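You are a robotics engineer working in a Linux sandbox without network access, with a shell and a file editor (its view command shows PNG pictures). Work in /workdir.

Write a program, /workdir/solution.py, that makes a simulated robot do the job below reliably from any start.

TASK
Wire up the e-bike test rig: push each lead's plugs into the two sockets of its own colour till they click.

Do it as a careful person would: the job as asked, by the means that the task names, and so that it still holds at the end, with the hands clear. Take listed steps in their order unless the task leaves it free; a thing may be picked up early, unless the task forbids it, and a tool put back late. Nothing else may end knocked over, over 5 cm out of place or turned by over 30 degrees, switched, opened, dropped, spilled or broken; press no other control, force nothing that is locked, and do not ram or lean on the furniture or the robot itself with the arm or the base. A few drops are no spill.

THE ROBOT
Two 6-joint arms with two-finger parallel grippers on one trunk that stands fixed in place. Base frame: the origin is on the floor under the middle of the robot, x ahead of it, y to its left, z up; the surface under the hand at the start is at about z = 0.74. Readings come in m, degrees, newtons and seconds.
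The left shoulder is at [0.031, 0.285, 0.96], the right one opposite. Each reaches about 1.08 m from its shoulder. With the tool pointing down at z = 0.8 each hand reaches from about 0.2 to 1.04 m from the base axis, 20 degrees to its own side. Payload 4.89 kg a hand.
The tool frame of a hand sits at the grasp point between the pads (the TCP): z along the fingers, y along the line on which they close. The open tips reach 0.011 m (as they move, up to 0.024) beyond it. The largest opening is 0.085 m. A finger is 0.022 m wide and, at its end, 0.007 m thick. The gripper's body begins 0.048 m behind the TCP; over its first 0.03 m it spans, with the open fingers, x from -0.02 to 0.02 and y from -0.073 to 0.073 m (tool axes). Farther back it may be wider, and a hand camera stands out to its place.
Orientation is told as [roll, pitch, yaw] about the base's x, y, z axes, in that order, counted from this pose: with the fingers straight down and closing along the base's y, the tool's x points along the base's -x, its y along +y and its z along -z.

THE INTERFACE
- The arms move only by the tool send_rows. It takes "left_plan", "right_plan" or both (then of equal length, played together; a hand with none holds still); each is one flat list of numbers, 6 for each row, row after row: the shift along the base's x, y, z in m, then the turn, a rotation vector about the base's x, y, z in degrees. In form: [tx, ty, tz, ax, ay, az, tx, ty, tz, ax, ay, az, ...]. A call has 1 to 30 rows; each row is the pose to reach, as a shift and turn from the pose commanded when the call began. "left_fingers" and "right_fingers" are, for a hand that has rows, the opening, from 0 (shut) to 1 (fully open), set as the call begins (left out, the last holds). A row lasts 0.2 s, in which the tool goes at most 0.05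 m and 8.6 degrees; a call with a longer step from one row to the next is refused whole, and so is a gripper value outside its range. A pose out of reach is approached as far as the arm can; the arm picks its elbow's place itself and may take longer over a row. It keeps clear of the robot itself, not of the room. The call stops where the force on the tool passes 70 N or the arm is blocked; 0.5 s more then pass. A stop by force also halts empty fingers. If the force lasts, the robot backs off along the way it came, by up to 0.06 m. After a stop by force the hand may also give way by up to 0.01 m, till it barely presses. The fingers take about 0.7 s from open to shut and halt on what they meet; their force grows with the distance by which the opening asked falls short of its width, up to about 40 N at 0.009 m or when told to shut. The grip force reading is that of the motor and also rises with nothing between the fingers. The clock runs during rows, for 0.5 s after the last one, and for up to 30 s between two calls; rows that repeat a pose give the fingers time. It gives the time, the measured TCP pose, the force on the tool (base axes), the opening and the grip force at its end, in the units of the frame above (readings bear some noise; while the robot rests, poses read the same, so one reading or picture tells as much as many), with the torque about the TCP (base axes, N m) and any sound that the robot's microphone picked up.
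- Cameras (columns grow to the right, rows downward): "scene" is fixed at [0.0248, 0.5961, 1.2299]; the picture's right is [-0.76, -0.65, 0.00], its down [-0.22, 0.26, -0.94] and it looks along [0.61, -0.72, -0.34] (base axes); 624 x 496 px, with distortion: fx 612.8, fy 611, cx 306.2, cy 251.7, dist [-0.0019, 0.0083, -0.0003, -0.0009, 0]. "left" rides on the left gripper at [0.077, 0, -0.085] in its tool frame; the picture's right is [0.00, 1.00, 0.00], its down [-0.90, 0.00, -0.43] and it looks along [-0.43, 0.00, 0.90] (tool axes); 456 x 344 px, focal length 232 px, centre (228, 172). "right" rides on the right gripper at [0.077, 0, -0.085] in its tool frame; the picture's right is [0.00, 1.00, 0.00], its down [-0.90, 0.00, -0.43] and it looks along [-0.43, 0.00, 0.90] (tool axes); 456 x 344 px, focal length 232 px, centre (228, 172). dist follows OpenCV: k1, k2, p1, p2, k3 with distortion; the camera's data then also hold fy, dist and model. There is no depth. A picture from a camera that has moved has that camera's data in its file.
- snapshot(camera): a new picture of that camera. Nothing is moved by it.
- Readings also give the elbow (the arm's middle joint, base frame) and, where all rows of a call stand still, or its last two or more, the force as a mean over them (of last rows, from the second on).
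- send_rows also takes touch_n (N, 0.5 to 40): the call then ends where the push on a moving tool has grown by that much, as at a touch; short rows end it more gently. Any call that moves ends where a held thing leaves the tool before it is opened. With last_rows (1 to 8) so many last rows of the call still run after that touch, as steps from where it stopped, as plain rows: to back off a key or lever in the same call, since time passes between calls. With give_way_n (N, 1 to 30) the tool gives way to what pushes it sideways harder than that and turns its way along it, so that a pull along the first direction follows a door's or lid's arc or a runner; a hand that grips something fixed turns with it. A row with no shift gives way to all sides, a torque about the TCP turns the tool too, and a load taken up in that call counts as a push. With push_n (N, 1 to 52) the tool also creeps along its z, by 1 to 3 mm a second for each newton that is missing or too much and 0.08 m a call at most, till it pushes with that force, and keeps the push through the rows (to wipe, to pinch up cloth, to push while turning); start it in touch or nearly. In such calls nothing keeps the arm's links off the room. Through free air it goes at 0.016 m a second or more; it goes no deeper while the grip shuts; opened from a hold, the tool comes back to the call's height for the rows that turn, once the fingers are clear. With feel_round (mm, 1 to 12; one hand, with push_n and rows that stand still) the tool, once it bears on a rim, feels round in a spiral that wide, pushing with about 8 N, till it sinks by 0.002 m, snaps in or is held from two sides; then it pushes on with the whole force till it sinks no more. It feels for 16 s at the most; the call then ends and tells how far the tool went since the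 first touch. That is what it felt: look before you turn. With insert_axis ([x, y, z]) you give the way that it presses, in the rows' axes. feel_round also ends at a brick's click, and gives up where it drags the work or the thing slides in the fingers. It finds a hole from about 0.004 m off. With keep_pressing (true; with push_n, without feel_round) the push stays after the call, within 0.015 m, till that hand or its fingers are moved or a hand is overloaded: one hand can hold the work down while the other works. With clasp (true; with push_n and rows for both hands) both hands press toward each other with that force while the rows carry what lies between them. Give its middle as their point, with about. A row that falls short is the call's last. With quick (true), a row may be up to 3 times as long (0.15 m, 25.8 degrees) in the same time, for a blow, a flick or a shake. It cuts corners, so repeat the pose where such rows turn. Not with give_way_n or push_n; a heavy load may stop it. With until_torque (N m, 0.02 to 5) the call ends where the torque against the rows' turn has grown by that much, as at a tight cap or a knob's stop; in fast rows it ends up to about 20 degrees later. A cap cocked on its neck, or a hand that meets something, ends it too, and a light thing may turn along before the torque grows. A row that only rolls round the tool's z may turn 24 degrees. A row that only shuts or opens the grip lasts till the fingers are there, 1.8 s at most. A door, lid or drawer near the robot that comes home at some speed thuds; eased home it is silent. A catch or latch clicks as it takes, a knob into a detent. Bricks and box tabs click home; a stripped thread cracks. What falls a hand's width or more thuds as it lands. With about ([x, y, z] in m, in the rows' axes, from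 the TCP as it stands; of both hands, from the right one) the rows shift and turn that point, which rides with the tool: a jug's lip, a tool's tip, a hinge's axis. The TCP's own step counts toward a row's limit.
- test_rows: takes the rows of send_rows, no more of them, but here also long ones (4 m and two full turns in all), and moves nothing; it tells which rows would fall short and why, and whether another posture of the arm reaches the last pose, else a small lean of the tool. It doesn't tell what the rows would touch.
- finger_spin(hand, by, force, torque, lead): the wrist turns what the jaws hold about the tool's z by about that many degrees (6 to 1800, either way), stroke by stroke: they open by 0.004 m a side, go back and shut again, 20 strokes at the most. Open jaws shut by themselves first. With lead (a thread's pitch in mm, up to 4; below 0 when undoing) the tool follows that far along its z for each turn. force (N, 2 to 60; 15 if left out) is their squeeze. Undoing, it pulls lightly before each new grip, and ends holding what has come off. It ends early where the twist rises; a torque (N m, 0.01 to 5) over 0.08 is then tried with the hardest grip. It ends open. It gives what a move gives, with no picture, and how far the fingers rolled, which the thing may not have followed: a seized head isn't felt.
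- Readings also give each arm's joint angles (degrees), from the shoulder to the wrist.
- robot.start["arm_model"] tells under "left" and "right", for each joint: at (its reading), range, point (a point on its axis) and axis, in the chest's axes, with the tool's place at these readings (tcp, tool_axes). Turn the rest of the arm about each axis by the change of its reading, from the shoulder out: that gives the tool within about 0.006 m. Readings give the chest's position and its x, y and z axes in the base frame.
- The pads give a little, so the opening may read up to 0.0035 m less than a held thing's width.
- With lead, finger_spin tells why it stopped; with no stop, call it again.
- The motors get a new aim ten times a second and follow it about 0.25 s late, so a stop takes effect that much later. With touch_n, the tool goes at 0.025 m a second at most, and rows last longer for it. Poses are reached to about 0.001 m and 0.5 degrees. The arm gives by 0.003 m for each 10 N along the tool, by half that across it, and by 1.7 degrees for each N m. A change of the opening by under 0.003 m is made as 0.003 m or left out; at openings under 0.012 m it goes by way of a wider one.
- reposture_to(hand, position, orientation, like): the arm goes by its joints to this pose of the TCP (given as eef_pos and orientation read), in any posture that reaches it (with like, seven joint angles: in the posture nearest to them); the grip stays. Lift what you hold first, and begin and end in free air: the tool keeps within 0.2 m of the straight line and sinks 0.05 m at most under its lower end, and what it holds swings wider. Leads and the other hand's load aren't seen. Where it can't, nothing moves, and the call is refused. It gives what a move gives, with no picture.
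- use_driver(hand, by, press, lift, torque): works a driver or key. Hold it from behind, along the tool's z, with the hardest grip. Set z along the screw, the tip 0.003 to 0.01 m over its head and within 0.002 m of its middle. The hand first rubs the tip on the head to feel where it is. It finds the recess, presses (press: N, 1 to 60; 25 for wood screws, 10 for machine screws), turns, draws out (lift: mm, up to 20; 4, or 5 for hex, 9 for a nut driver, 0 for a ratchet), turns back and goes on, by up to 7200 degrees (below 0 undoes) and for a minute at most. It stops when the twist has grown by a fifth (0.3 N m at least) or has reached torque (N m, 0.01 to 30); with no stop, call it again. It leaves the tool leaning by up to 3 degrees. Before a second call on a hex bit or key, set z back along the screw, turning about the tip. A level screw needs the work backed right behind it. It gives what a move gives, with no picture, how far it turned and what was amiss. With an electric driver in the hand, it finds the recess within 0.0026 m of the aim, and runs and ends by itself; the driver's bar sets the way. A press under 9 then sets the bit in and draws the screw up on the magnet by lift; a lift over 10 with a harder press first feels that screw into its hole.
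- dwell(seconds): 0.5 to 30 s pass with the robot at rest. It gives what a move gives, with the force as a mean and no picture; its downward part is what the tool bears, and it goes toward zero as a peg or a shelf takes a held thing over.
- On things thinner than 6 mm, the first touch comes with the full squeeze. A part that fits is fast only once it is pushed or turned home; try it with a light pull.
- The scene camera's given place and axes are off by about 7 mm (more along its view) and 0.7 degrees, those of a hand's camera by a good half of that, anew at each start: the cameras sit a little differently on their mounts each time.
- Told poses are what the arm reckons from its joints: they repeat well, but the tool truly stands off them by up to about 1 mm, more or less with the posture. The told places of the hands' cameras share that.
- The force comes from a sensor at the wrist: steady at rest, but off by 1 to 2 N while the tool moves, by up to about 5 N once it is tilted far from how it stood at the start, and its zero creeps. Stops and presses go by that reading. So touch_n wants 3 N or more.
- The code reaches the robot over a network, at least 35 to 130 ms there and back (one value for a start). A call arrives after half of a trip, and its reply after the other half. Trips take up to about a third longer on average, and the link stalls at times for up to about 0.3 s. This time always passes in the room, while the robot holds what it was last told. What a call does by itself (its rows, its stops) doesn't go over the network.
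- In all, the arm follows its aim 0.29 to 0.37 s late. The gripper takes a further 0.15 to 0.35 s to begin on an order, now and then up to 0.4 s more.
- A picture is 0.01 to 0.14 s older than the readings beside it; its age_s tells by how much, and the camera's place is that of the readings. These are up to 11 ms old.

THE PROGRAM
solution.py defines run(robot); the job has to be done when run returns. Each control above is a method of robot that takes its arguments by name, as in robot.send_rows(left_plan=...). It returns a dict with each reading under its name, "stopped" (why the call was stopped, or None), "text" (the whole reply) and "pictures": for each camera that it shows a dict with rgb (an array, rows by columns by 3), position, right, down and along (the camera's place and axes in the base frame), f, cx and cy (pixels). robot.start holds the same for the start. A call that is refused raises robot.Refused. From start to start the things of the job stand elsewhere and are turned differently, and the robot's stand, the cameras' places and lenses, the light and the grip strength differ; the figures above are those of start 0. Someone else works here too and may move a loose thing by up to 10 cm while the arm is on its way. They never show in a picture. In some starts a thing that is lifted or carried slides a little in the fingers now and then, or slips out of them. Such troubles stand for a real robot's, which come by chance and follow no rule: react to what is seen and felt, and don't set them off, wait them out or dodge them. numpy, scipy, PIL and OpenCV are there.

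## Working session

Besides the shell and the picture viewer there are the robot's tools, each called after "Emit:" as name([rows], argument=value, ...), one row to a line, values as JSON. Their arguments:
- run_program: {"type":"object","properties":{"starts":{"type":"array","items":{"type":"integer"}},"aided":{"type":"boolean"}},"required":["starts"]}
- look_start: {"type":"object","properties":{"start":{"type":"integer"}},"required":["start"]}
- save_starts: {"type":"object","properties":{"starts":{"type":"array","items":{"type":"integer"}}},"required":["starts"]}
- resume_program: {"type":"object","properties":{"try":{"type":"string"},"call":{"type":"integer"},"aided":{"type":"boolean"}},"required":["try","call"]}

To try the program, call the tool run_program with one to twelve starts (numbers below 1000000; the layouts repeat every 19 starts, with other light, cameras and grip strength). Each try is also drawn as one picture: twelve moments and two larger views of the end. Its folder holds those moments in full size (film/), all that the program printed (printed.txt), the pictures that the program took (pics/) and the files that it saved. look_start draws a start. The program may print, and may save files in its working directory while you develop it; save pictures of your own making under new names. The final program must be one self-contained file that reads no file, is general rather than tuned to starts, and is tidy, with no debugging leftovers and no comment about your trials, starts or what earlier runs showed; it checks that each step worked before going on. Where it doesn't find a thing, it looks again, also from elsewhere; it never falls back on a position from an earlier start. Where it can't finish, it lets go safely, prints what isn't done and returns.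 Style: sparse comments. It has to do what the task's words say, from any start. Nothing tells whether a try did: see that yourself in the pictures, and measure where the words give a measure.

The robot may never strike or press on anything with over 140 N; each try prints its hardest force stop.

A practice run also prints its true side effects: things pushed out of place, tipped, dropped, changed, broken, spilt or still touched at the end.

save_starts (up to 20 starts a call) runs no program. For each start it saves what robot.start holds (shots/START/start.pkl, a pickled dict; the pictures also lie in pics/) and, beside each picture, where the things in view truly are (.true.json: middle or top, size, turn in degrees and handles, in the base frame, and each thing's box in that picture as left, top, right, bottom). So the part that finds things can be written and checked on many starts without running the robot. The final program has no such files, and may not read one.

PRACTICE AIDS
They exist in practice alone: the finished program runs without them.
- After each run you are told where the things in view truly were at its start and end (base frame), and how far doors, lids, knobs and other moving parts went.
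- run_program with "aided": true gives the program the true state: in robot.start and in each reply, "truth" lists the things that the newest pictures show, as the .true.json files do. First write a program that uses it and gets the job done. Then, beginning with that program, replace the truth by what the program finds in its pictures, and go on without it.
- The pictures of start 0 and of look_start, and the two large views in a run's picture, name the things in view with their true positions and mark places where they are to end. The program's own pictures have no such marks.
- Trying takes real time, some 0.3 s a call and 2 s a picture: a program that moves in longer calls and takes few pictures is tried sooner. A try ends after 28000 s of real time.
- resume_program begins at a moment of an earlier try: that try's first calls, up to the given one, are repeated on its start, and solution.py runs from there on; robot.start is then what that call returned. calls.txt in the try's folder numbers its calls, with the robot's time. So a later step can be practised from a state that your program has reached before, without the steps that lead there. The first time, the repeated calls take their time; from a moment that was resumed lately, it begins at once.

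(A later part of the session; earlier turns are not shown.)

```bash
cd /workdir/dev && cat p_plan.py
```

```text
ENTRY_HEIGHT, CLEAR_LIFT = 0.069, 0.014
WIDEST_TURN = np.radians(105)
LONGEST_DRAG = 0.09
BLOCKED, SHUN = 8.0, 4.5

# The fingers and their links as blocks: half width, thickness beyond the opening, and reach along the tool.
FINGER_BLOCKS = np.array([(0.011, 0.007, TIP), (0.011, 0.013, 0.016), (0.015, 0.027, -0.017), (0.015, 0.05, -0.045)])
# Stances of the fingers: lean, how far they reach below the point, how far back they stand, and a cost.
FIRM_STANCES = [(15, 0.0075, 0, 0), (25, 0.0075, 0, 0.3), (15, 0.0045, 0, 0.5), (15, 0.0075, 0.004, 0.6),
                (35, 0.0075, 0, 0.8), (25, 0.0075, 0.004, 1.2)]
LIGHT_STANCES = [(0, 0.0075, 0, 0), (15, 0.0075, 0, 0.1), (30, 0.0075, 0, 0.4)]
PINCH = (0, 0.0016, 0, 1.0)
# Play between the open fingers and the thing, their offset to one side, their skew against its axis, and a cost.
SPANS = [(0.012, 0, 0, 0), (0.0065, 0, 0, 0.15), (0.0065, 0.0015, 0, 0.4), (0.0065, -0.0015, 0, 0.4),
         (0.0065, 0, 0.4, 1.5), (0.0065, 0, -0.4, 1.5)]
ENTRIES = np.array([(x, y, 0) for x in np.arange(-0.036, 0.037, 0.004) for y in np.arange(-0.04, 0.041, 0.004)])
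EXITS = np.array([(x, y, 0) for x in np.arange(-0.08, 0.021, 0.01) for y in np.arange(-0.05, 0.051, 0.01)])


class Scene:
    """The leads as one survey shows them; filled maps the places of sockets that got a plug to their colours."""

    def __init__(self, looks, rig, filled):
        self.looks, self.rig = sorted(looks, key=lambda look: look.view.axes[2, 2]), rig
        self.seated = {s: colour for s, colour in filled.items() if not self.shows_empty(s, colour)}
        self.vacant = {colour: [s for s in SOCKETS[colour] if s not in self.seated] for colour in COLOURS}
        self.plugs = {colour: find_plugs(looks, rig, colour, len(places))
                      for colour, places in self.vacant.items() if places}
        self.home = [Plug(colour, np.r_[rig.at(s, PLUG_FRONT, SOCKET_HEIGHT), rig.inward, 0], 1.0)
                     for s, colour in self.seated.items()]
        self.cloud = find_cables(self.looks, rig, self.loose() + self.home)

    def loose(self):
        return [plug for plugs in self.plugs.values() for plug in plugs]

    def missing(self):
        return [colour for colour, plugs in self.plugs.items() if len(plugs) < len(self.vacant[colour])]

    def refine(self, look, plug):
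        """Take in a close look at a plug; its better pose, or None if it no longer lies there."""
        self.looks = [look] + self.looks
        better = fit_plug(self.looks + [look], plug, self.rig.bench)
        if likeness([look], plug.colour, better.pose) < 0.4:
            return None
        self.plugs[plug.colour] = [better if other is plug else other for other in self.plugs[plug.colour]]
        self.cloud = find_cables(self.looks, self.rig, self.loose() + self.home)
        return better

    def shows_empty(self, s, colour):
        """Whether some look sees clean through where a plug in this socket would be."""
        for look in self.looks:
            pixels = look.view.project(self.rig.at(s, np.arange(0.018, 0.034, 0.002), SOCKET_HEIGHT))
            covered = np.maximum(sample(look.tints[colour], pixels), sample(look.others(colour), pixels))
            if look.shows(pixels).all() and covered.mean() < 0.15:
                return True
        return False

    def trace(self, plug, count=14):
        """Points down the plug's cable, 6 mm apart, each with the heading that leads back to the plug."""
        points = self.cloud[plug.colour]
        at, way, path, gaps = plug.centre + OUTLINE_T[0] * plug_axes(plug.pose), -unit(plug.heading), [], 0
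        while len(path) < count and gaps < 4:
            ahead = at + 0.006 * way
            offset = points - ahead
            near = ((np.abs(offset @ way) < 0.004) & (np.abs(offset @ np.cross(UP, way)) < 0.006)
                    & (np.abs(offset[:, 2]) < 0.009))
            gaps = 0 if near.any() else gaps + 1
            if near.any():
                middle = offset[near].mean(0)
                ahead = ahead + middle - (middle @ way) * way
                way = (0.009 * way + ahead - at) * (1, 1, 0)
                way /= np.linalg.norm(way)
            at = ahead
            path.append((at, np.arctan2(-way[1], -way[0]), gaps == 0))
        return [(point, heading) for point, heading, seen in path if seen]

    def presumed(self, colour):
        """For a plug that doesn't show: one at the far end of the cable, as far as that can be followed."""
        for other in self.home + self.loose():
            path = self.trace(other, 46) if other.colour == colour else []
            if path:
                point, heading = path[-1]
                return Plug(colour, np.r_[point + OUTLINE_T[0] * unit(heading), heading + np.pi, 0], 0.0)
        return None

    def arcs_over(self, plug, grip):
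        """The finished leads that stand round the grip and under whose arcs the plug's cable runs out."""
        own = np.concatenate([plug_balls(plug.pose)[::-1, :3]] + [[at] for at, _ in self.trace(plug, 24)])
        fingers = grip.point + (0 if grip.entry is None else grip.entry)
        own = own[np.linalg.norm(own - fingers, axis=1).argmin():]
        arcs = []
        for colour, points in self.cloud.items():
            above = (cdist(own[:, :2], points[:, :2]) < 0.008) & (points[:, 2] > own[:, 2:] + 0.003)
            if not self.vacant[colour] and beyond(colour, self.rig.local(fingers)[0]) < 0.005 and above.any():
                arcs.append(colour)
        return arcs

    def caught(self, plug, grip, socket):
        """Whether the way to the socket would drag another lead's arc taut."""
        return any(beyond(other, socket) > LONGEST_DRAG for other in self.arcs_over(plug, grip))

    def obstacles(self, plug, cable):
        """All of the leads but this plug and the given stretch of its cable, as balls (x, y, z, radius, give)."""
        own = np.array([point for point, _ in cable] + list(plug_balls(plug.pose)[:, :3]))
        parts = [np.array([[9.0, 9.0, 0.0, 0.0, 1.0]])]
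        for colour, points in self.cloud.items():
            if colour == plug.colour:
                points = points[cdist(points * (1, 1, 0.6), own * (1, 1, 0.6)).min(1) > 0.008]
            tails = [plug_balls(other.pose)[0, :3] for other in self.home if other.colour == colour]
            lever = cdist(points, np.reshape(tails, (-1, 3))).min(1, initial=1)
            parts.append(np.column_stack([points, 0 * lever + CABLE_RADIUS, np.clip(0.6 * lever, 0.002, 0.025)]))
        for others, give in ((self.loose(), 0.025), (self.home, 0.0001)):
            parts += [np.insert(plug_balls(other.pose), 4, give, axis=1) for other in others if other is not plug]
        return np.concatenate(parts)


class Grip:
    """A way to take a plug or cable at a point; entry and exit are level offsets on the way in and out."""

    def __init__(self, bench, point, heading, radius, stance, span):
        (lean, depth, back, _), (slack, aside, self.skew, _) = stance, span
        heading += self.skew
        self.point, self.heading, self.radius, self.lean = point, heading, radius, lean
        self.opening = 2 * (radius + HALF_FINGER * abs(np.sin(self.skew))) / np.cos(self.skew) + slack
        self.axes, self.cost = tool_axes(heading, lean), stance[-1] + span[-1]
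        self.level = np.array([unit(heading), unit(heading + np.pi / 2), UP])
        front, heel = self.axes @ (-HALF_FINGER, 0, TIP), self.axes @ (HALF_FINGER, 0, TIP)
        lowest = max(bench + 0.0006, point[2] - depth)
        self.position = point + (HALF_FINGER - back) * unit(heading) - front + aside * self.axes[:, 1]
        self.position[2] = lowest - heel[2]
        self.over = point[2] + radius + 0.002 - lowest
        self.entry, self.exit = None, np.zeros(3)

    def raised(self, by):
        return self.position + self.axes[:, 2] * by / self.axes[2, 2]

    def aligned(self, plug):
        """The plug as the shutting fingers leave it."""
        return Plug(plug.colour, np.r_[self.point + turned(plug.centre - self.point, self.skew),
                                       plug.heading + self.skew, plug.pitch], plug.score)

    def room(self, balls):
        """How far each ball lies outside each of the open fingers' blocks, the space between them included."""
        x, y, z = ((balls[:, :3] - self.position) @ self.axes).T
        gaps = np.stack([np.abs(x), np.abs(y) - self.opening / 2, z], -1) - FINGER_BLOCKS[:, None]
        return np.linalg.norm(gaps.clip(0), axis=-1) + gaps.max(-1).clip(None, 0) - balls[:, 3]

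    def hanging(self, balls):
        """Which balls are high enough for fingers that hover over the point to push them aside."""
        return (balls[:, :3] - self.raised(self.over)) @ self.axes[:, 2] < TIP - 0.0005

    def strain(self, rig, balls, entries, goals, opening):
        """How far fingers let down at entries push hanging balls on their way to goals, in shares of their give."""
        across = self.axes[:, :2]
        local = (balls[:, :3] - self.position) @ across
        side = local - (entries @ across)[:, None]
        shut = FINGER_BLOCKS[1, :2] + balls[:, 3:4]
        pushed = (shut + (0, opening / 2) - np.sign(side) * (local - (goals @ across)[:, None])).clip(0)
        pushed = pushed * (1 + (np.sign(side) * (rig.axes[1] @ across)).clip(0))
        pushed = np.where(np.abs(side) > shut + 0.001, pushed, np.inf).min(-1)
        return (pushed / balls[:, 4]).max(-1, initial=0)


def within_turn(rig, heading):
    return abs(wrap(heading - rig.inward)) < WIDEST_TURN


def fits(rig, position, axes, opening):
    return reachable(position, axes) and rig_clearance(rig, position, axes, opening) > 0.001


def rate_grip(rig, grip, balls):
    """Choose the grip's entry and give its cost: below 1 it is clean, from BLOCKED on it would catch something."""
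    if not (fits(rig, grip.position, grip.axes, grip.opening) and reachable(grip.raised(ENTRY_HEIGHT), grip.axes)):
        return np.inf
    room, hanging = grip.room(balls), grip.hanging(balls)
    if room[:, balls[:, 4] < 0.001].min(initial=1) < 0.0015:
        return np.inf
    low = room[:2, ~hanging].min(initial=1)
    cost = 250 * np.clip(0.003 - low, 0, 0.004) + (BLOCKED - 500 * low if low < -0.001 else 0)
    cost += 3 * (-room[2:] / balls[:, 4]).max(initial=0)
    if room[:2, hanging].min(initial=1) > 0.001:
        return cost
    # Shut fingers go down beside the hanging cables and then shoulder them out of the way.
    entries, high = ENTRIES @ grip.level, balls[hanging]
    strain = grip.strain(rig, high, entries, 0 * entries, grip.opening)
    beside = np.abs(((high[:, :3] - grip.position - entries[:, None]) @ grip.axes)[..., :2]) - FINGER_BLOCKS[1, :2]
    gap = (beside.max(-1) - high[:, 3]).min(-1)
    prices = (1 + 20 * np.linalg.norm(entries, axis=1) + 2 * strain + 12 * (strain - 1).clip(0)
              + 300 * (0.004 - gap).clip(0))
    for choice in np.argsort(prices)[:25]:
        entry = entries[choice]
        if (prices[choice] < 20 and fits(rig, grip.raised(grip.over) + entry, grip.axes, 0)
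                and reachable(grip.raised(ENTRY_HEIGHT) + entry, grip.axes)):
            grip.entry = entry
            return cost + prices[choice]
    return np.inf


def rate_exit(rig, grip, plug, balls):
    """Choose how to draw the plug out from under what hangs over it before lifting it, and give the cost."""
    exits, high = EXITS @ grip.level, balls[grip.hanging(balls)]
    entry = np.zeros((1, 3)) if grip.entry is None else grip.entry[None]
    strain = grip.strain(rig, high, entry, exits, 2 * grip.radius)
    nose, across = np.linspace(grip.point, plug.centre + PIN_TIP * unit(plug.heading), 12), grip.axes[:, :2]
    over = balls[balls[:, 2] > plug.centre[2] + 0.006]
    prices = 25 * np.linalg.norm(exits, axis=1) + np.nan_to_num(1.5 * strain + 12 * (strain - 1).clip(0), posinf=20)
    if len(over):
        apart, nearest = cKDTree(over[:, :3] @ across).query((nose + exits[:, None]) @ across)
        overlap = (over[nearest, 3] + 0.007 - apart).clip(0, 0.004)
        prices += (overlap * np.where(over[nearest, 4] < 0.006, 2500, 900)).max(1)
    for choice in np.argsort(prices):
        if fits(rig, grip.raised(CLEAR_LIFT) + exits[choice], grip.axes, 2 * grip.radius):
            grip.exit = exits[choice]
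            return prices[choice]
    return 0.0


def best_grip(rig, plug, point, heading, radius, balls, stances):
    """The best of the grips at a point."""
    balls = balls[np.linalg.norm((balls[:, :3] - point)[:, :2], axis=1) < 0.12]
    near = balls[np.linalg.norm((balls[:, :3] - point)[:, :2], axis=1) < 0.075]
    grips = []
    for stance, span in sorted(itertools.product(stances, SPANS), key=lambda pair: pair[0][-1] + pair[1][-1]):
        if within_turn(rig, heading + span[2]) and all(other.cost > stance[-1] + span[-1] for other in grips):
            grip = Grip(rig.bench, point, heading, radius, stance, span)
            grip.cost += rate_grip(rig, grip, near)
            grips.append(grip)
    grips = [grip for grip in sorted(grips, key=lambda grip: grip.cost)[:4] if np.isfinite(grip.cost)]
    for grip in grips:
        grip.cost += 0.6 * rate_exit(rig, grip, grip.aligned(plug), balls)
    return min(grips, key=lambda grip: grip.cost, default=None)


def body_grip(scene, plug):
    """The best grip on the plug that is firm enough to push it home."""
    balls = scene.obstacles(plug, scene.trace(plug, 4))
    return best_grip(scene.rig, plug, plug.centre, plug.heading, PLUG_RADIUS, balls, FIRM_STANCES)


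def count_near(marks, point, radius):
    return sum(np.linalg.norm((mark - point)[:2]) < radius for mark in marks)


def plan_shift(scene, plug, socket, failures, tried):
    """For a plug that can't be taken for good where it lies: a cost, a grip on it or its cable, and a goal."""
    rig, cable = scene.rig, scene.trace(plug, 18)
    balls = scene.obstacles(plug, cable)
    holds = [(plug.centre, plug.heading, PLUG_RADIUS, LIGHT_STANCES + [PINCH])]
    for point, heading in cable[2:-2]:
        height = rig.bench + CABLE_RADIUS if point[2] < rig.bench + 0.008 else point[2]
        holds.append((np.r_[point[:2], height], heading, CABLE_RADIUS, LIGHT_STANCES))
    grips = []
    for (point, heading, radius, stances), facing in itertools.product(holds, (0, np.pi)):
        cost = 40 * np.linalg.norm(point - plug.centre) + SHUN * count_near(failures, point, 0.01)
        if sum(other.cost < cost for other in grips) < 5:
            grip = best_grip(rig, plug, point, heading + facing, radius, balls, stances)
            if grip:
                grip.cost += cost + 5 * scene.caught(plug, grip, socket)
                grips.append(grip)
    places, plans = free_places(scene, plug, socket, tried), []
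    for grip in sorted(grips, key=lambda grip: grip.cost)[:5]:
        cost, goal = choose_goal(scene, plug, grip, places)
        if goal:
            plans.append((grip.cost + cost, grip, goal))
    return min(plans, key=lambda plan: plan[0], default=None)


def at_rest(spread):
    """Distance from the face and splay of a loose plug that has slid to lie so far beside its lead's seated one."""
    return 0.027 + 2.4 * spread ** 2, 5.5 * spread


def resting_places(scene, plug):
    """Places (s, d, splay) where the plug's springy cable will let it lie, each with a cost."""
    rig, places = scene.rig, []
    anchors = [s for s in SOCKETS[plug.colour] if s in scene.seated]
    for anchor, side, spread in itertools.product(anchors, (1, -1), np.arange(0.04, 0.165, 0.01)):
        lies = [at_rest(spread)] + [(d, 0.21 + 7.5 * d + 0.7 * spread) for d in np.arange(0.1, 0.19, 0.02)]
        wrong_side = side * (scene.vacant[plug.colour][0] - anchor) < 0
        places += [(anchor + side * spread, d, side * splay, 2.0 * wrong_side) for d, splay in lies]
    if not anchors:
        for aside, back in itertools.product(np.arange(-0.08, 0.081, 0.01), np.arange(-0.06, 0.076, 0.015)):
            s, d, _ = rig.local(plug.centre + aside * unit(plug.heading + np.pi / 2) - back * unit(plug.heading))
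            swung = wrap(plug.heading - rig.inward) + aside / 0.16
            places += [(s, d, swung - np.clip(swung, -turn, turn), 15 * abs(back) + 2 * turn) for turn in (0, 0.5, 1.2)]
    return [place for place in places if -0.31 < place[0] < 0.34 and 0.028 < place[1] < 0.185]


def free_places(scene, plug, socket, tried):
    """The best places for the plug to lie, each as a cost and the plug there."""
    rig, balls = scene.rig, scene.obstacles(plug, scene.trace(plug, 36))
    everything = cKDTree(balls[:, :2])
    hanging = cKDTree(balls[(balls[:, 2] > rig.bench + 0.014) | (balls[:, 3] == 0), :2])
    barriers = [other for other in COLOURS if not scene.vacant[other] and beyond(other, socket) > LONGEST_DRAG]
    rough, places = [], []
    for s, d, splay, cost in resting_places(scene, plug):
        there = Plug(plug.colour, np.r_[rig.at(s, d, PLUG_RADIUS), rig.inward + splay, 0], 1.0)
        body, tail = (there.centre + np.outer(t, unit(there.heading)) for t in ((-0.014, 0, 0.014), (-0.035, -0.055)))
        moved = np.linalg.norm(there.centre - plug.centre) + 0.02 * abs(wrap(there.heading - plug.heading))
        cost += (200 * max(0.03 - everything.query(body[:, :2])[0].min(), 0)
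                 + 60 * max(0.015 - everything.query(tail[:, :2])[0].min(), 0)
                 + 100 * max(0.02 - hanging.query(tail[:, :2])[0].min(), 0)
                 + 10 * moved + 200 * max(0.03 - moved, 0) + 2 * max(abs(splay) - 1.2, 0) + 100 * max(0.05 - d, 0)
                 + 3 * any(encloses(other, s, d) for other in barriers) + 3 * count_near(tried, there.centre, 0.025))
        rough.append((cost, there))
    for cost, there in sorted(rough, key=lambda place: place[0])[:60]:
        grip = best_grip(rig, there, there.centre, there.heading, PLUG_RADIUS, balls, FIRM_STANCES)
        places.append((cost + (min(grip.cost, BLOCKED) if grip else BLOCKED), there))
    return sorted(places, key=lambda place: place[0])


def choose_goal(scene, plug, grip, places):
    """The cost and the goal (place, tool's position and axes, lift on the way) to which the grip brings the plug."""
    rig, best = scene.rig, (np.inf, None)
    balls, held = scene.obstacles(plug, scene.trace(plug, 36)), grip.aligned(plug)
    fence = np.concatenate([scene.cloud[other] for other in scene.arcs_over(plug, grip)] + [[(9, 9, 9)]])
    for cost, there in places:
        turn = wrap(there.heading - held.heading)
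        tool = there.centre + turned(grip.position - held.centre, turn)
        tool[2] = grip.position[2] - (grip.point[2] - rig.bench - grip.radius)
        way = np.linspace(grip.position + grip.exit, tool, 30)[:, :2]
        trail = np.linspace(held.centre + grip.exit, there.centre, 30)[4:, :2]
        passed = (cdist(way, balls[:, :2]).min(0) < 0.02) | (cdist(trail, balls[:, :2]).min(0) < 0.008)
        lift = max((balls[passed, 2] - rig.bench).max(initial=0) + 0.008, CLEAR_LIFT)
        lift += 0.15 * np.linalg.norm(grip.point - plug.centre)
        cost += 30 * (lift - CLEAR_LIFT) + 6 * (cdist(way, fence[:, :2]).min() < 0.005)
        axes = tool_axes(grip.heading + turn, grip.lean)
        if (cost < best[0] and within_turn(rig, grip.heading + turn) and reachable(tool + ENTRY_HEIGHT * UP, axes)
                and fits(rig, tool - 0.003 * rig.axes[1], axes, grip.opening)):
            best = (cost, (there.centre, tool, axes, lift))
    return best


def arc(colour):
    """Where the cable of a lead that is plugged in at both ends will hang (s, d)."""
    low, high = sorted(SOCKETS[colour])
    share = np.linspace(0, 1, 41)
    return low + (high - low) * (share - 0.11 * np.sin(2 * np.pi * share)), 0.04 + 0.095 * np.sin(np.pi * share) ** 0.9


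def encloses(colour, s, d):
    return d < np.interp(s, *arc(colour), left=0, right=0) - 0.005


def beyond(colour, s):
    """How far a place lies outside the span of this lead's sockets."""
    return max(min(SOCKETS[colour]) - s, s - max(SOCKETS[colour]))


def overhung(socket, s, d):
    """How nearly a plug at (s, d) lies under the one in this socket, from 0 to 1."""
    return np.interp(abs(s - socket), [0.026, 0.05], [1, 0]) * np.interp(d, [0.04, 0.07], [1, 0])


def cover(colour, socket, s, d, tethered):
    """How badly this lead, once plugged in at both ends, stands in the way of a plug at (s, d)."""
    arc_s, arc_d = arc(colour)
    nearness = np.clip((0.034 - np.hypot(arc_s - s, arc_d - d - 0.01)) / 0.014, 0, 1)
    return max((nearness * np.interp(arc_d, [0.04, 0.07, 0.1, 0.13], [3, 2, 2, 3])).max(),
               (7 if tethered else 4) * max(overhung(end, s, d) for end in SOCKETS[colour]),
               np.interp(beyond(colour, socket), [0.04, 0.12], [0, 5]) * encloses(colour, s, d))


def clutter(scene, colour, start, end):
    """How badly this lead, lying loose, stands in the way of a plug that slides from start to end (s, d)."""
    points = np.concatenate([scene.cloud[colour]] + [plug_balls(plug.pose)[:, :3] for plug in scene.plugs[colour]])
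    apart = cdist(np.linspace(end, start, 10), scene.rig.local(points)[:, :2]).min(1)
    nearness = np.clip((0.026 - apart) / 0.008, 0, 1)
    return 2.0 * nearness[0] + 1.5 * nearness.max()


def drawn_along(spread, d, pull):
    """Where a plug slides to (spread, d) as its lead's other end is pulled so far towards the face and plugged in."""
    if spread > 0.16:
        return 0.16, 0.045 + 0.55 * d
    slide = min(np.interp(spread, [0.05, 0.1], [0.6, 0.2]) * pull, d - 0.026)
    return max(spread + 0.45 * slide, 0), d - slide


def openings(scene, colour):
    """The ways to go on with a lead: (plug, socket, where that plug lies, where the other lies, where it will lie)."""
    rig, (low, high) = scene.rig, sorted(SOCKETS[colour])
    plugs = scene.plugs[colour]
    places = [rig.local(plug.centre)[:2] for plug in plugs]
    if len(plugs) < 2:
        return [(plug, s, at, None, None) for plug, at in zip(plugs, places) for s in scene.vacant[colour]]
    across = unit(np.angle(sum(np.exp(1j * plug.heading) for plug in plugs)) + np.pi / 2)
    order = (0, 1) if (plugs[1].centre - plugs[0].centre) @ across > 0 else (1, 0)
    ways = []
    for (a, b), s, side in ((order, low, 1), (order[::-1], high, -1)):
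        spread, d = drawn_along(side * (places[b][0] - s), places[b][1], places[a][1] - PLUG_FRONT)
        ways.append((plugs[a], s, places[a], places[b], np.array([s + side * spread, d])))
    return ways


def rank_openings(scene):
    """The next plug and socket of each way to go on, with the trouble that it makes for the plugs still to come."""
    leads = frozenset(colour for colour in scene.plugs if scene.plugs[colour])
    ways = {colour: openings(scene, colour) for colour in leads}

    @functools.lru_cache(None)
    def hindrance(colour, k, other, lies_loose):
        _, s, first, second, end = ways[colour][k]
        slides = [(s, first, first)] + ([] if end is None else [(sum(SOCKETS[colour]) - s, second, end)])
        return sum(clutter(scene, other, a, b) if lies_loose else cover(other, socket, *b, tethered)
                   for tethered, (socket, a, b) in enumerate(slides))

    @functools.lru_cache(None)
    def own_price(colour, k):
        _, s, first, _, end = ways[colour][k]
        if end is None:
            return 3 * abs(first[0] - s)
        axes = tool_axes(scene.rig.inward + at_rest(end[0] - s)[1], 15)
        too_far = stretch(scene.rig.at(*end, 0.03), axes) - LONGEST_STRETCH
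        return 3 * abs(first[0] - s) + 7 * overhung(s, *end) + np.interp(too_far, [-0.01, 0.04], [0, 3])

    def price(colour, k, left):
        others = sum(hindrance(colour, k, other, other in left) for other in COLOURS if other != colour)
        return own_price(colour, k) + others

    @functools.lru_cache(None)
    def least(left):
        return min((price(colour, k, left) + least(left - {colour})
                    for colour in left for k in range(len(ways[colour]))), default=0)

    return [(price(colour, k, leads) + least(leads - {colour}) - 8 * (len(scene.vacant[colour]) < 2), way[0], way[1])
            for colour in COLOURS if colour in leads for k, way in enumerate(ways[colour])]
```

```bash
cd /workdir/dev && cat p_ring.py p_plug.py p_dbg.py ed.py; ls /workdir /workdir/dev
```

```text
def peak(scores):
    """Column and row of a map's highest point, to a fraction of a cell."""
    row, column = np.unravel_index(scores[1:-1, 1:-1].argmax(), np.subtract(scores.shape, 2))
    patch = scores[row:row + 3, column:column + 3]
    fine = [np.clip((a - c) / min(2 * (a - 2 * b + c), -1e-9), -1, 1) for a, b, c in (patch[1], patch[:, 1])]
    return column + 1 + fine[0], row + 1 + fine[1]


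def find_ring(view, rig, s, reach):
    """The pixel of the middle of the ring near s, or None where no whole ring shows."""
    cell, half = 0.0004, 42
    span = half + int(reach / cell)
    ticks = np.arange(-span, span + 1) * cell
    pixels = view.project(rig.at(s + ticks[None], 0, SOCKET_HEIGHT + ticks[:, None]))
    height, width = view.rgb.shape[:2]
    if not np.all((pixels[span, span] > 12) & (pixels[span, span] < (width - 12, height - 12))):
        return None
    patch = sample(view.rgb.astype(np.float32), pixels)
    radius = np.hypot(*np.mgrid[-half:half + 1, -half:half + 1]) * cell
    edges = sum(sign * (radius - r) / 0.001 * np.exp(-0.5 * ((radius - r) / 0.001) ** 2) / radius.clip(0.001)
                for sign, r in ((1, RING_INNER), (-1, RING_OUTER)))
    edges = (edges - edges.mean()).astype(np.float32)
    scores = np.sqrt(sum(cv2.matchTemplate(patch[..., k], edges, cv2.TM_CCORR) ** 2 for k in range(3)))
    offset = (np.array(peak(scores)) - (span - half)) * cell
    middle = rig.at(s + offset[0], 0, SOCKET_HEIGHT + offset[1])
    angles = np.arange(16) * np.pi / 8
    spokes = np.outer(np.cos(angles), rig.axes[0]) + np.outer(np.sin(angles), UP)
    on, off = (view.sample(view.rgb, middle + r * spokes).astype(float) for r in (0.011, 0.0158))
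    contrast = np.median(on - off, axis=0)
    share = (on - off) @ contrast / max(contrast @ contrast, 1.0)
    if np.linalg.norm(contrast) < 12 or share.min() < 0.4 or share.max() > 2.0:
        return None
    return view.project(middle)


def calibrate(pictures, rig):
    """Rig pose, socket places and the hand camera's mounting error that best explain the rings seen."""
    nominal = np.array([s for colour in COLOURS for s in SOCKETS[colour]])
    state = np.r_[rig.origin, rig.yaw, np.zeros(6 + len(nominal))]
    spread = np.r_[0.003, 0.003, 0.006, [0.006] * 3, [0.001] * len(nominal)]

    def unpack(x):
        return Rig(x[0], x[1], x[3], x[2]), x[4:10], nominal + x[10:]

    def misfit(x):
        rig, mount, places = unpack(x)
        rings = rig.at(places, 0, SOCKET_HEIGHT)
        expected = np.array([View(picture, mount).project(rings) for picture in pictures])
        return np.r_[(expected - seen)[found].ravel(), 0.5 * x[4:] / spread]

    for reach in (0.013, 0.006, 0.003):
        rig, mount, places = unpack(state)
        seen = np.full((len(pictures), len(places), 2), np.nan)
        for i, picture in enumerate(pictures):
            view = View(picture, mount)
            for j, s in enumerate(places):
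                pixel = find_ring(view, rig, s, reach)
                if pixel is not None:
                    seen[i, j] = pixel
        found = np.isfinite(seen[..., 0])
        if found.sum() < 12:
            return None
        fit = least_squares(misfit, state, loss="soft_l1", f_scale=0.7, x_scale=0.003)
        state = fit.x
    return unpack(state)


# A plug's outline: radius at places along its axis, counted from its middle towards the pin.
OUTLINE_T = np.array([-0.0245, -0.013, -0.0105, 0.016])
OUTLINE_R = np.array([0.0032, 0.0049, 0.0063, 0.0061])
PLUG_RADIUS, PLUG_FRONT, PIN_TIP, CABLE_RADIUS = 0.0063, 0.016, 0.0245, 0.0023

# Log ratios red/green and blue/green of each lead, relative to those of the bench.
TINTS = {"red": (0.88, 0.17), "purple": (0.2, 0.95), "blue": (-0.55, 0.8),
         "green": (-0.9, -0.24), "white": (-0.12, 0.26), "yellow": (0.0, -0.75)}

CELL = 0.0015
MAP_S, MAP_D = np.meshgrid(np.arange(-0.42, 0.45, CELL), np.arange(0.006, 0.28, CELL))


def tint_maps(rgb, bench):
    """For each lead colour, how much of each pixel it covers."""
    ratio = np.log((rgb.astype(np.float32) + 12) / (np.asarray(bench, np.float32) + 12))
    light = ratio[..., 1]
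    a, b = ratio[..., 0] - light, ratio[..., 2] - light
    maps = {}
    for colour, (ta, tb) in TINTS.items():
        size = ta * ta + tb * tb
        along, across = (a * ta + b * tb) / size, np.abs(a * tb - b * ta) / size
        aligned = np.clip((0.6 * along + 0.03 / size ** 0.5 - across) / (0.25 * np.abs(along) + 1e-3), 0, 1)
        maps[colour] = np.clip(1.25 * along - 0.1, 0, 1) * aligned
    strength = np.hypot(a, b)
    maps["white"] *= np.clip((light + 0.3) / 0.25, 0, 1) * np.clip((0.6 - strength) / 0.15, 0, 1)
    maps["blue"] *= np.clip(np.maximum((strength - 0.35) / 0.15, -light / 0.15 * (strength > 0.3)), 0, 1)
    # The yellow lead tinges its own shadow on the wood; it ends where its glow has halved.
    glow = np.exp(light) * (1 - np.exp(b)) * (maps["yellow"] > 0.02)
    brightest = np.maximum(cv2.dilate(cv2.blur(glow, (3, 3)), np.ones((9, 9))), 0.2)
    maps["yellow"] = np.minimum(maps["yellow"], np.clip((glow / brightest - 0.12) / 0.66, 0, 1))
    halo = cv2.dilate(np.maximum(maps["blue"], maps["purple"]), np.ones((3, 3)))
    maps["white"] *= np.clip(1.5 - 2 * halo, 0, 1)
    return maps


class Look:
    """A hand camera's picture, of use beyond and between the fingertips, with the leads' colours picked out."""

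    def __init__(self, view, rig, fingertips):
        self.view = view
        self.tips = view.project(fingertips)
        pixels = view.project(rig.at(*np.meshgrid(np.arange(-0.32, 0.4, 0.004), np.arange(0.02, 0.22, 0.004)), 0))
        bench = sample(view.rgb, pixels)[self.shows(pixels)]
        self.tints = tint_maps(view.rgb, np.median(bench if len(bench) > 50 else view.rgb[0], axis=0))
        self.pixel_size = (view.position[2] - rig.bench) / view.focal[0]
        # Sheen and floor are as pale as the white lead, but wider.
        width = 2 * int(0.013 / self.pixel_size) + 1
        narrow = cv2.morphologyEx(self.tints["white"], cv2.MORPH_TOPHAT, np.ones((width, width)))
        self.masks = {colour: (narrow if colour == "white" else tint) > 0.4 for colour, tint in self.tints.items()}

    def shows(self, pixels):
        u, v = pixels[..., 0], pixels[..., 1]
        height, width = self.view.rgb.shape[:2]
        (left, right), row = np.sort(self.tips[:, 0]), self.tips[:, 1].min()
        gap = (np.abs(u - (left + right) / 2) < 0.42 * (right - left)) & (v < 0.8 * height)
        return (u > 1) & (u < width - 2) & (v > 1) & ((v < row - 2) | gap)

    def others(self, colour):
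        masks = [mask for other, mask in self.masks.items() if other != colour]
        return cv2.dilate(np.any(masks, axis=0).astype(np.float32), np.ones((3, 3)))


class Plug:
    def __init__(self, colour, pose, score):
        self.colour, self.pose, self.score = colour, np.array(pose, float), score
        self.centre, self.heading, self.pitch = self.pose[:3], self.pose[3], self.pose[4]


def plug_axes(poses):
    heading, pitch = poses[..., 3], poses[..., 4]
    return np.stack([np.cos(heading) * np.cos(pitch), np.sin(heading) * np.cos(pitch), np.sin(pitch)], -1)


def outline(poses, eye, grow):
    """Points on the silhouettes of plugs (x, y, z, heading, pitch) as seen from eye, grown outward."""
    centre, axis = poses[:, None, :3], plug_axes(poses)[:, None]
    sight = centre - eye
    side = np.cross(axis, sight)
    side /= np.linalg.norm(side, axis=-1, keepdims=True)
    rim = np.cross(axis, side)
    rim *= -np.sign((rim * sight).sum(-1, keepdims=True) * (axis * sight).sum(-1, keepdims=True))
    t = np.arange(-0.023, 0.015, 0.002)[:, None]
    radius = np.interp(t, OUTLINE_T, OUTLINE_R) + grow
    arc = np.radians(np.linspace(35, 145, 10))[:, None]
    front = (PLUG_FRONT + grow) * axis + (OUTLINE_R[-1] + 0.5 * grow) * (np.cos(arc) * side + np.sin(arc) * rim)
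    return centre + np.concatenate([t * axis + radius * side, t * axis - radius * side, front], axis=1)


def outline_steps(look, colour, poses, margin):
    inner, outer = (look.view.project(outline(poses, look.view.position, g)) for g in (-margin, margin))
    shown = look.shows(outer)
    return (sample(look.tints[colour], inner) - sample(look.tints[colour], outer)) * shown, inner, shown


def likeness(looks, colour, pose):
    """How well a plug at this pose shows in the looks, leaving out what other leads hide."""
    found = expected = 0.0
    for look in looks:
        steps, inner, shown = outline_steps(look, colour, pose[None], 0.002)
        found += steps.mean()
        expected += np.maximum(shown * (1 - sample(look.others(colour), inner)), steps).mean()
    return float(found / max(expected, 0.5 * min(len(looks), 2)))


def climb(score, start, steps, rounds):
    """Pattern search for the highest score, on ever finer grids."""
    best = np.array(start, float)
    moves = np.array(list(itertools.product(*[(-1, 0, 1) if step else (0,) for step in steps]))) * steps
    for level in range(rounds):
        for _ in range(6):
            trials = best + moves * 0.5 ** level
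            choice = trials[score(trials, level).argmax()]
            if np.allclose(choice, best, atol=1e-7, rtol=0):
                break
            best = choice
    return best


def fit_plug(looks, plug, bench):
    """The plug's pose that best fits its outline in the looks."""
    looks = [look for look in looks if look.shows(look.view.project(plug.centre))]
    if not looks:
        return Plug(plug.colour, plug.pose, 0.0)

    def score(poses, level):
        margin = 0.0025 if level < 2 else 0.0013
        fit = sum(outline_steps(look, plug.colour, poses, margin)[0].mean(-1) for look in looks) / len(looks)
        return fit - 4.0 * np.abs(poses[:, 2] - bench - PLUG_RADIUS) - 0.2 * np.abs(poses[:, 4])

    stereo = len(looks) > 1
    pose = climb(score, plug.pose, np.array([0.002, 0.002, 0.002 * stereo, 0.08, 0.08 * stereo]), 4)
    return Plug(plug.colour, pose, likeness(looks, plug.colour, pose))


def tail_offset(look, colour, centre, axis, side):
    """How far beside and how far above its expected place the tail of a held plug shows."""
    t = np.arange(-0.029, -0.006, 0.001)
    radius = np.interp(t, np.r_[OUTLINE_T[0] - 0.001, OUTLINE_T], np.r_[CABLE_RADIUS, OUTLINE_R])
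    offsets = np.array(list(itertools.product(np.arange(-14, 15) * 0.00025, np.arange(-14, 15) * 0.001)))
    middle = centre + (offsets @ [side, np.cross(axis, side)])[:, None] + np.outer(t, axis)
    inner, outer = (sum(look.view.sample(look.tints[colour], middle + np.outer(radius + grow, way))
                        for way in (side, -side)) for grow in (-0.0009, 0.0007))
    return offsets[((inner - outer).mean(-1) - 6 * np.abs(offsets[:, 1])).argmax()]


def plug_template(angle):
    y, x = np.mgrid[-22:23, -22:23] * CELL
    t, side = x * np.cos(angle) + y * np.sin(angle), np.abs(y * np.cos(angle) - x * np.sin(angle))
    radius = np.interp(t, OUTLINE_T, OUTLINE_R)
    inside = (t > -0.030) & (t < PLUG_FRONT - 0.001) & (side < radius - 0.001)
    flanks = (t > -0.026) & (t < PLUG_FRONT + 0.003) & (side > radius + 0.002) & (side < radius + 0.006)
    ahead = (t > PIN_TIP - 0.002) & (t < 0.031) & (side < 0.007)
    return (inside / inside.sum() - 0.7 * flanks / flanks.sum() - 0.4 * ahead / ahead.sum()).astype(np.float32)


ANGLES = np.radians(np.arange(0, 360, 10))
TEMPLATES = [plug_template(angle) for angle in ANGLES]


def find_plugs(looks, rig, colour, wanted):
    """Up to so many loose plugs of one colour, on the bench or propped up over it."""
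    found = []
    for height in (PLUG_RADIUS, 0.014, 0.022):
        total = count = 0
        for look in looks:
            pixels = look.view.project(rig.at(MAP_S, MAP_D, height))
            tint = sample(look.tints[colour], pixels)
            weight = look.shows(pixels) * np.maximum(1 - 0.9 * sample(look.others(colour), pixels), tint)
            total, count = total + tint * weight, count + weight
        image = (total / np.maximum(count, 0.5)).astype(np.float32)
        scores = np.array([cv2.filter2D(image, -1, shape, borderType=cv2.BORDER_CONSTANT) for shape in TEMPLATES])
        best = scores.max(0)
        for _ in range(wanted + 2):
            cell = np.unravel_index(best.argmax(), best.shape)
            if best[cell] < 0.35:
                break
            best[np.hypot(MAP_S - MAP_S[cell], MAP_D - MAP_D[cell]) < 0.012] = 0
            centre = rig.at(MAP_S[cell], MAP_D[cell], height)
            heading = rig.yaw + ANGLES[scores[(slice(None),) + cell].argmax()]
            found += [fit_plug(looks, Plug(colour, np.r_[centre + shift * unit(turn), turn, 0], 0), rig.bench)
                      for turn, shift in ((heading, 0), (heading + np.pi, -0.006))]
        plugs = []
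        for plug in sorted(found, key=lambda plug: -plug.score):
            loose = rig.local(plug.centre)[2] < 0.032
            if plug.score > 0.5 and loose and not any(same_plug(other, plug) for other in plugs):
                plugs.append(plug)
        if len(plugs) >= wanted and plugs[wanted - 1].score > 0.7:
            break
    return plugs[:wanted]


def same_plug(a, b):
    offset = b.centre - a.centre
    return abs(offset @ unit(a.heading)) < 0.035 and abs(offset @ unit(a.heading + np.pi / 2)) < 0.009


def plug_balls(pose):
    """A plug as a row of balls (x, y, z, radius), from its tail to its pin."""
    t = np.r_[np.arange(-0.023, 0.014, 0.003), 0.019, 0.022]
    radius = np.where(t > PLUG_FRONT, 0.003, np.interp(t, OUTLINE_T, OUTLINE_R))
    return np.column_stack([pose[:3] + np.outer(t, plug_axes(pose)), radius])


def cable_maps(look, plugs):
    """For each colour: the pixels along its cable's middle, and a map of how likely that middle is elsewhere."""
    view = look.view
    covered = {colour: np.zeros(view.rgb.shape[:2], np.uint8) for colour in COLOURS}
    for plug in plugs:
        balls = plug_balls(plug.pose)
        sizes = balls[:, 3] * view.focal[0] / np.maximum((balls[:, :3] - view.position) @ view.axes[:, 2], 0.02)
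        for pixel, size in zip(view.project(balls[:, :3]).clip(-999, 9999), sizes):
            for colour in (plug.colour, "white"):
                cv2.circle(covered[colour], (int(round(pixel[0])), int(round(pixel[1]))), int(size + 2), 1, -1)
    maps = {}
    for colour in COLOURS:
        free = covered[colour] == 0
        soft = cv2.GaussianBlur(look.tints[colour] * free, (0, 0), CABLE_RADIUS / look.pixel_size)
        mask = look.masks[colour] & free
        depth = cv2.distanceTransform(mask.astype(np.uint8), cv2.DIST_L2, 5) + 2 * soft
        ridge = mask & (soft > 0.36) & (depth > cv2.dilate(depth, np.ones((3, 3))) - 0.4)
        middle = np.argwhere(ridge)[:, ::-1]
        hidden = np.maximum(look.others(colour), covered["white"])
        maps[colour] = middle[look.shows(middle)], np.maximum(np.minimum(soft / 0.65, 1.15), 0.55 * hidden)
    return maps


def find_cables(looks, rig, plugs):
    """For each colour, points along its cable: each from the first look that shows it, as high as the others say."""
    maps = [cable_maps(look, plugs) for look in looks]
    heights = np.arange(CABLE_RADIUS, 0.07, 0.0015)
    cables = {colour: np.empty((0, 3)) for colour in COLOURS}
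    for (i, look), colour in itertools.product(enumerate(looks), COLOURS):
        pixels, view = maps[i][colour][0][:1500], look.view
        if len(pixels) < 4:
            continue
        rays = np.column_stack([(pixels - view.centre) / view.focal, np.ones(len(pixels))]) @ view.axes.T
        points = view.position + (rays / rays[:, 2:])[:, None] * (rig.bench + heights - view.position[2])[:, None]
        votes = []
        for other, seen in zip(looks, maps):
            if other is not look:
                at = other.view.project(points)
                votes.append(np.where(other.shows(at), sample(seen[colour][1], at), 0.5))
        weights = np.exp(-0.5 * (cdist(pixels, pixels) * look.pixel_size / 0.005) ** 2)
        scores = weights @ np.mean(votes, axis=0) / weights.sum(1, keepdims=True)
        level = (scores - 1.5 * heights).argmax(1)
        on_bench = rig.local(points[:, 0])[:, 0] > (-0.335 if colour == "white" else -0.45)
        points, scores = points[np.arange(len(level)), level], scores[np.arange(len(level)), level]
        s, d, h = rig.local(points).T
        keep = on_bench & (scores > 0.45) & (h < 0.062) & (d > np.where(h < 0.012, 0.006, 0.02))
        keep &= (d < 0.3) & (s < 0.45)
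        keep &= (cdist(points, points[keep]) < 0.007).sum(1) * look.pixel_size > 0.005
        for earlier in looks[:i]:
            keep &= ~earlier.shows(earlier.view.project(points))
        cables[colour] = np.concatenate([cables[colour], points[keep]])
    return {colour: bridged(points, [plug for plug in plugs if plug.colour == colour])
            for colour, points in cables.items()}


def thinned(points):
    return points[np.unique((points / 0.0015).round(), axis=0, return_index=True)[1]]


def bridged(points, plugs):
    """A cable's points, with the hidden stretches filled in between ends that face each other."""
    points = thinned(points)
    near = cdist(points[:, :2], points[:, :2]) < 0.008
    ways = (points - near @ points / near.sum(1, keepdims=True))[:, :2]
    last = np.linalg.norm(ways, axis=1) > 0.0028
    ends = np.concatenate([points[last]] + [plug_balls(plug.pose)[:1, :3] for plug in plugs])
    ways = np.concatenate([ways[last]] + [-unit(plug.heading)[None, :2] for plug in plugs])
    spans = (ends - ends[:, None])[..., :2]
    gaps = cdist(ends, ends)
    facing = np.einsum("abk,ak->ab", spans, ways) > 0.8 * gaps * np.linalg.norm(ways, axis=1, keepdims=True)
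    gaps = np.where(facing & facing.T, gaps, np.inf)
    links = [np.linspace(end, ends[row.argmin()], 24) for end, row in zip(ends, gaps) if row.min() < 0.045]
    return thinned(np.concatenate([points] + links))


import pickle, time, io, traceback, builtins
TRACE = io.StringIO()


def print(*a, **k):
    builtins.print(*a, file=TRACE)


LOG = dict(log=[], scenes=[])
STATE = dict(reply=None, calls=0, t0=time.time(), truth={})
np.set_printoptions(suppress=True, precision=3, linewidth=200)


def note_reply(reply):
    STATE["reply"] = reply
    if reply.get("stopped") or "out of reach" in reply.get("text", ""):
        text = str(reply.get("stopped") or "out of reach")
        print("   !! t%.0f %s F %s" % (reply["time"], "touch" if "as much as was asked" in text else text[:150], reply["left_ft_force"]))
    heard = str(reply.get("heard") or "")
    if heard and heard != "snap":
        print("   !! t%.0f heard: %s" % (reply["time"], heard))


def note(job, text):
    print("   " + text)


def note_rig(job):
    LOG.update(rig=(job.rig.origin.copy(), job.rig.yaw), mount=job.mount.copy(), places=job.places)
    print("rig", job.rig.origin, round(np.degrees(job.rig.yaw), 1), "mount", job.mount * 1e3)


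def note_look(job, tag, look):
    hand = job.hand
    picture = dict(look.view.picture)
    LOG["log"].append(dict(tag=tag, pic=picture, p=hand.position, R=hand.axes, w=hand.width, tips=hand.fingertips(),
                           truth=STATE.get("snap_truth"), t=hand.reply["time"], call=STATE["calls"], seated=dict(job.filled), mount=job.mount.copy(), origin=job.rig.origin.copy()))


def describe(job, plug):
    s, d, h = job.rig.local(plug.centre) * 1e3
    text = "%s(%.0f,%.0f,%.0f %.0f/%.0f %.2f)" % (plug.colour[:3], s, d, h, np.degrees(wrap(plug.heading - job.rig.inward)), np.degrees(plug.pitch), plug.score)
    return text


def truth_near(colour, point):
    things = [t for t in STATE.get("snap_truth") or [] if t["name"] == colour + " plug"]
    return min(things, key=lambda t: np.linalg.norm(np.array(t["centre"]) - point), default=None)


def note_scene(job, scene):
    lost = set(job.filled) - set(scene.seated)
    missing = [c for c in scene.plugs if len(scene.plugs[c]) < len(scene.vacant[c])]
    print("#%d call %d t%.0f real %.0f seated %d%s%s" % (len(LOG["log"]) - len(scene.looks), STATE["calls"], job.hand.reply["time"], time.time() - STATE["t0"], len(scene.seated),
          " LOST %s" % lost if lost else "", " MISSING %s" % missing if missing else ""))


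def note_plug(job, text, plug):
    true = truth_near(plug.colour, plug.centre)
    off = " err %s" % (job.rig.axes @ (plug.centre - true["centre"]) * 1e3).round(1) if true else ""
    print("   %s %s%s" % (describe(job, plug), text, off))


def grip_text(rig, grip):
    return grip and "at %s r%.0f face %.0f%s lean %d open %.0f low %.1f entry %s exit %s cost %.1f" % (
        (rig.local(grip.point) * 1e3).round(), grip.radius * 1e3, np.degrees(wrap(grip.heading - rig.inward)), " SKEW%.0f" % np.degrees(grip.skew) if grip.skew else "", grip.lean, grip.opening * 1e3,
        (grip.point[2] + grip.radius + 0.002 - grip.over - rig.bench) * 1e3,
        None if grip.entry is None else (grip.level @ grip.entry * 1e3).round()[:2], (grip.level @ grip.exit * 1e3).round()[:2], grip.cost)


def note_grip(job, text, grip):
    print("   %s grip" % text, grip_text(job.rig, grip))


def note_held(job, tag, colour, held, look, text):
    hand = job.hand
    note_look(job, tag, look)
    LOG["log"][-1].update(held=held, colour=colour)
    true = truth_near(colour, hand.position)
    if true:
        text += " true %s tilt %s" % (((true["centre"] - hand.position) @ hand.axes * 1e3).round(1), true.get("tilt"))
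    print("   %s held %s %s" % (tag, (held * 1e3).round(1), text))


class Counted:
    def __init__(self, robot):
        self._robot, self.start = robot, robot.start
        self.Refused = robot.Refused

    def __getattr__(self, name):
        def call(**k):
            STATE["calls"] += 1
            reply = getattr(self._robot, name)(**k)
            if name == "snapshot":
                STATE["snap_truth"] = reply.get("truth")
            return reply
        return call


_run = run


def run(robot):
    try:
        _run(Counted(robot))
    except Exception:
        print(traceback.format_exc())
    finally:
        open("trace.txt", "w").write(TRACE.getvalue())
        builtins.print("\n".join(TRACE.getvalue().splitlines()[-2:]))
        pickle.dump(LOG, open("log.pkl", "wb"))
def sub(f,a,b):
    s=open(f).read(); assert s.count(a)==1,(f,a,s.count(a)); open(f,'w').write(s.replace(a,b))
def cut(f,a,z,b):
    s=open(f).read(); i=s.index(a); j=s.index(z,i); open(f,'w').write(s[:i]+b+s[j:])
/workdir:
dev
pics
runs
shots
solution.py
start0
view

/workdir/dev:
b2.py
bench.pkl
bench.py
build.py
cal.pkl
e1.py
e2.py
e3.py
e4.py
e5.py
e6.py
e7.py
e8.py
ed.py
held.pkl
inj.py
lib0.py
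lib1.py
loc.py
logmont.py
mkbench.py
mkresume.py
mont.py
odd.py
p_base.py
p_dbg.py
p_hand.py
p_job.py
p_plan.py
p_plug.py
p_ring.py
rect.py
resume.py
scene.py
second.pkl
slides.py
sol.py
t_cal.py
t_col.py
t_g.py
t_held.py
t_held2.py
t_plan.py
t_plug.py
t_pre.py
t_prof.py
t_reach.py
t_rig.py
t_scene.py
t_seat.py
t_second.py
t_shift.py
t_so.py
t_so2.py
t_so3.py
tri.py
v1
v2
```

```bash
cd /workdir/runs && ls | tail -14; grep -n -B3 -A3 "!! .*\(70\|force\)" 015_start19/trace.txt | cut -c1-330 | head -40; echo; grep -h -A1 "again" 01[45]*/trace.txt | grep push | cut -c1-220 | head -70
```

```text
014_start8
014_start9
015_start19
015_start20
015_start22
015_start26
015_start28
015_start30
015_start32
015_start33
015_start34
015_start35
015_start36
015_start37
129-   again 150 width 12.4
130-   push | 19.7 13N  | 19.6 18N  | 19.4 25N 
131-   again 290 width 13.3
132:   !! t960 stopped in row 2 (left hand): the force on the tool passed its limit at 81 N (the readings are from after the stop); the commanded pose is now the mea F [-6.8, 5.9, 1.0]
133-   push | 18.9 10N  | 18.8 17N  | 18.5 23N  | 15.3 11N  | 12.5 7N 
134-#112 call 546 t972 real 2362 seated 12
135-All twelve plugs are in.

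   push | 16.1 9N  | 16.0 16N  | 15.9 23N  | 15.8 30N 
   push | 20.9 9N  | 20.1 15N  | 17.2 14N snap | 15.9 19N 
   push | 19.3 10N  | 16.7 12N  | 15.1 19N snap | 14.9 27N 
   push | 21.5 9N  | 21.0 14N  | 19.5 18N  | 15.9 16N snap | 15.9 22N 
   push | 20.1 9N  | 19.5 15N  | 15.5 13N snap | 15.3 19N 
   push | 17.4 9N  | 15.9 13N snap | 15.6 20N 
   push | 20.6 10N  | 18.9 13N  | 15.9 14N snap | 15.8 21N 
   push | 20.4 9N  | 20.1 15N  | 16.7 16N  | 15.3 19N snap | 15.1 26N 
   push | 18.6 10N  | 15.0 8N snap | 14.8 17N 
   push | 18.7 16N  | 18.6 24N  | 16.5 29N 
   push | 19.1 16N  | 18.9 25N 
   push | 18.8 16N  | 18.6 23N  | 17.6 32N 
   push | 19.5 17N  | 19.2 24N 
   push | 19.6 16N  | 19.0 25N 
   push | 19.7 16N  | 19.3 25N 
   push | 19.2 15N  | 19.0 21N  | 16.9 25N 
   push | 20.0 16N  | 19.7 24N 
   push | 19.9 14N  | 19.8 24N  | 18.6 31N 
   push | 20.0 16N  | 19.7 24N 
   push | 20.1 13N  | 18.9 25N 
   push | 16.5 10N snap | 15.7 18N 
   push | 21.0 8N  | 20.3 14N  | 17.2 14N snap | 15.8 19N 
   push | 15.4 14N  | 14.9 21N  | 14.7 31N 
   push | 21.5 12N  | 18.8 13N  | 16.6 15N snap | 16.3 26N 
   push | 19.6 15N  | 19.4 26N 
   push | 19.3 16N  | 19.0 23N  | 18.3 30N 
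   push | 19.3 12N  | 19.0 21N  | 17.1 27N 
   push | 19.8 14N  | 19.5 23N  | 18.4 28N 
   push | 19.8 15N  | 19.5 24N  | 18.6 27N 
   push | 19.5 14N  | 19.4 20N  | 19.0 28N 
   push | 19.3 14N  | 19.5 20N  | 19.0 28N 
   push | 19.2 15N  | 19.2 21N  | 19.0 28N 
   push | 19.0 13N  | 18.8 20N  | 18.5 27N 
   push | 19.7 13N  | 19.6 18N  | 19.4 25N 
   push | 22.4 10N  | 22.4 21N  | 21.1 26N  | 18.6 27N  | 16.6 30N  | 13.7 32N  | 11.4 32N  | 9.8 36N  | 9.6 43N 
   push | 18.5 16N  | 16.9 19N  | 14.1 19N snap | 13.6 30N 
   push | 21.3 12N  | 21.2 18N  | 21.1 27N  | 19.9 34N  | 17.9 37N  | 15.3 39N  | 12.7 39N  | 9.3 38N 
   push | 18.2 13N  | 17.4 19N  | 16.4 25N  | 13.7 26N  | 12.1 30N snap | 10.8 37N 
   push | 20.7 13N  | 17.4 11N  | 16.1 17N snap | 16.0 24N 
```

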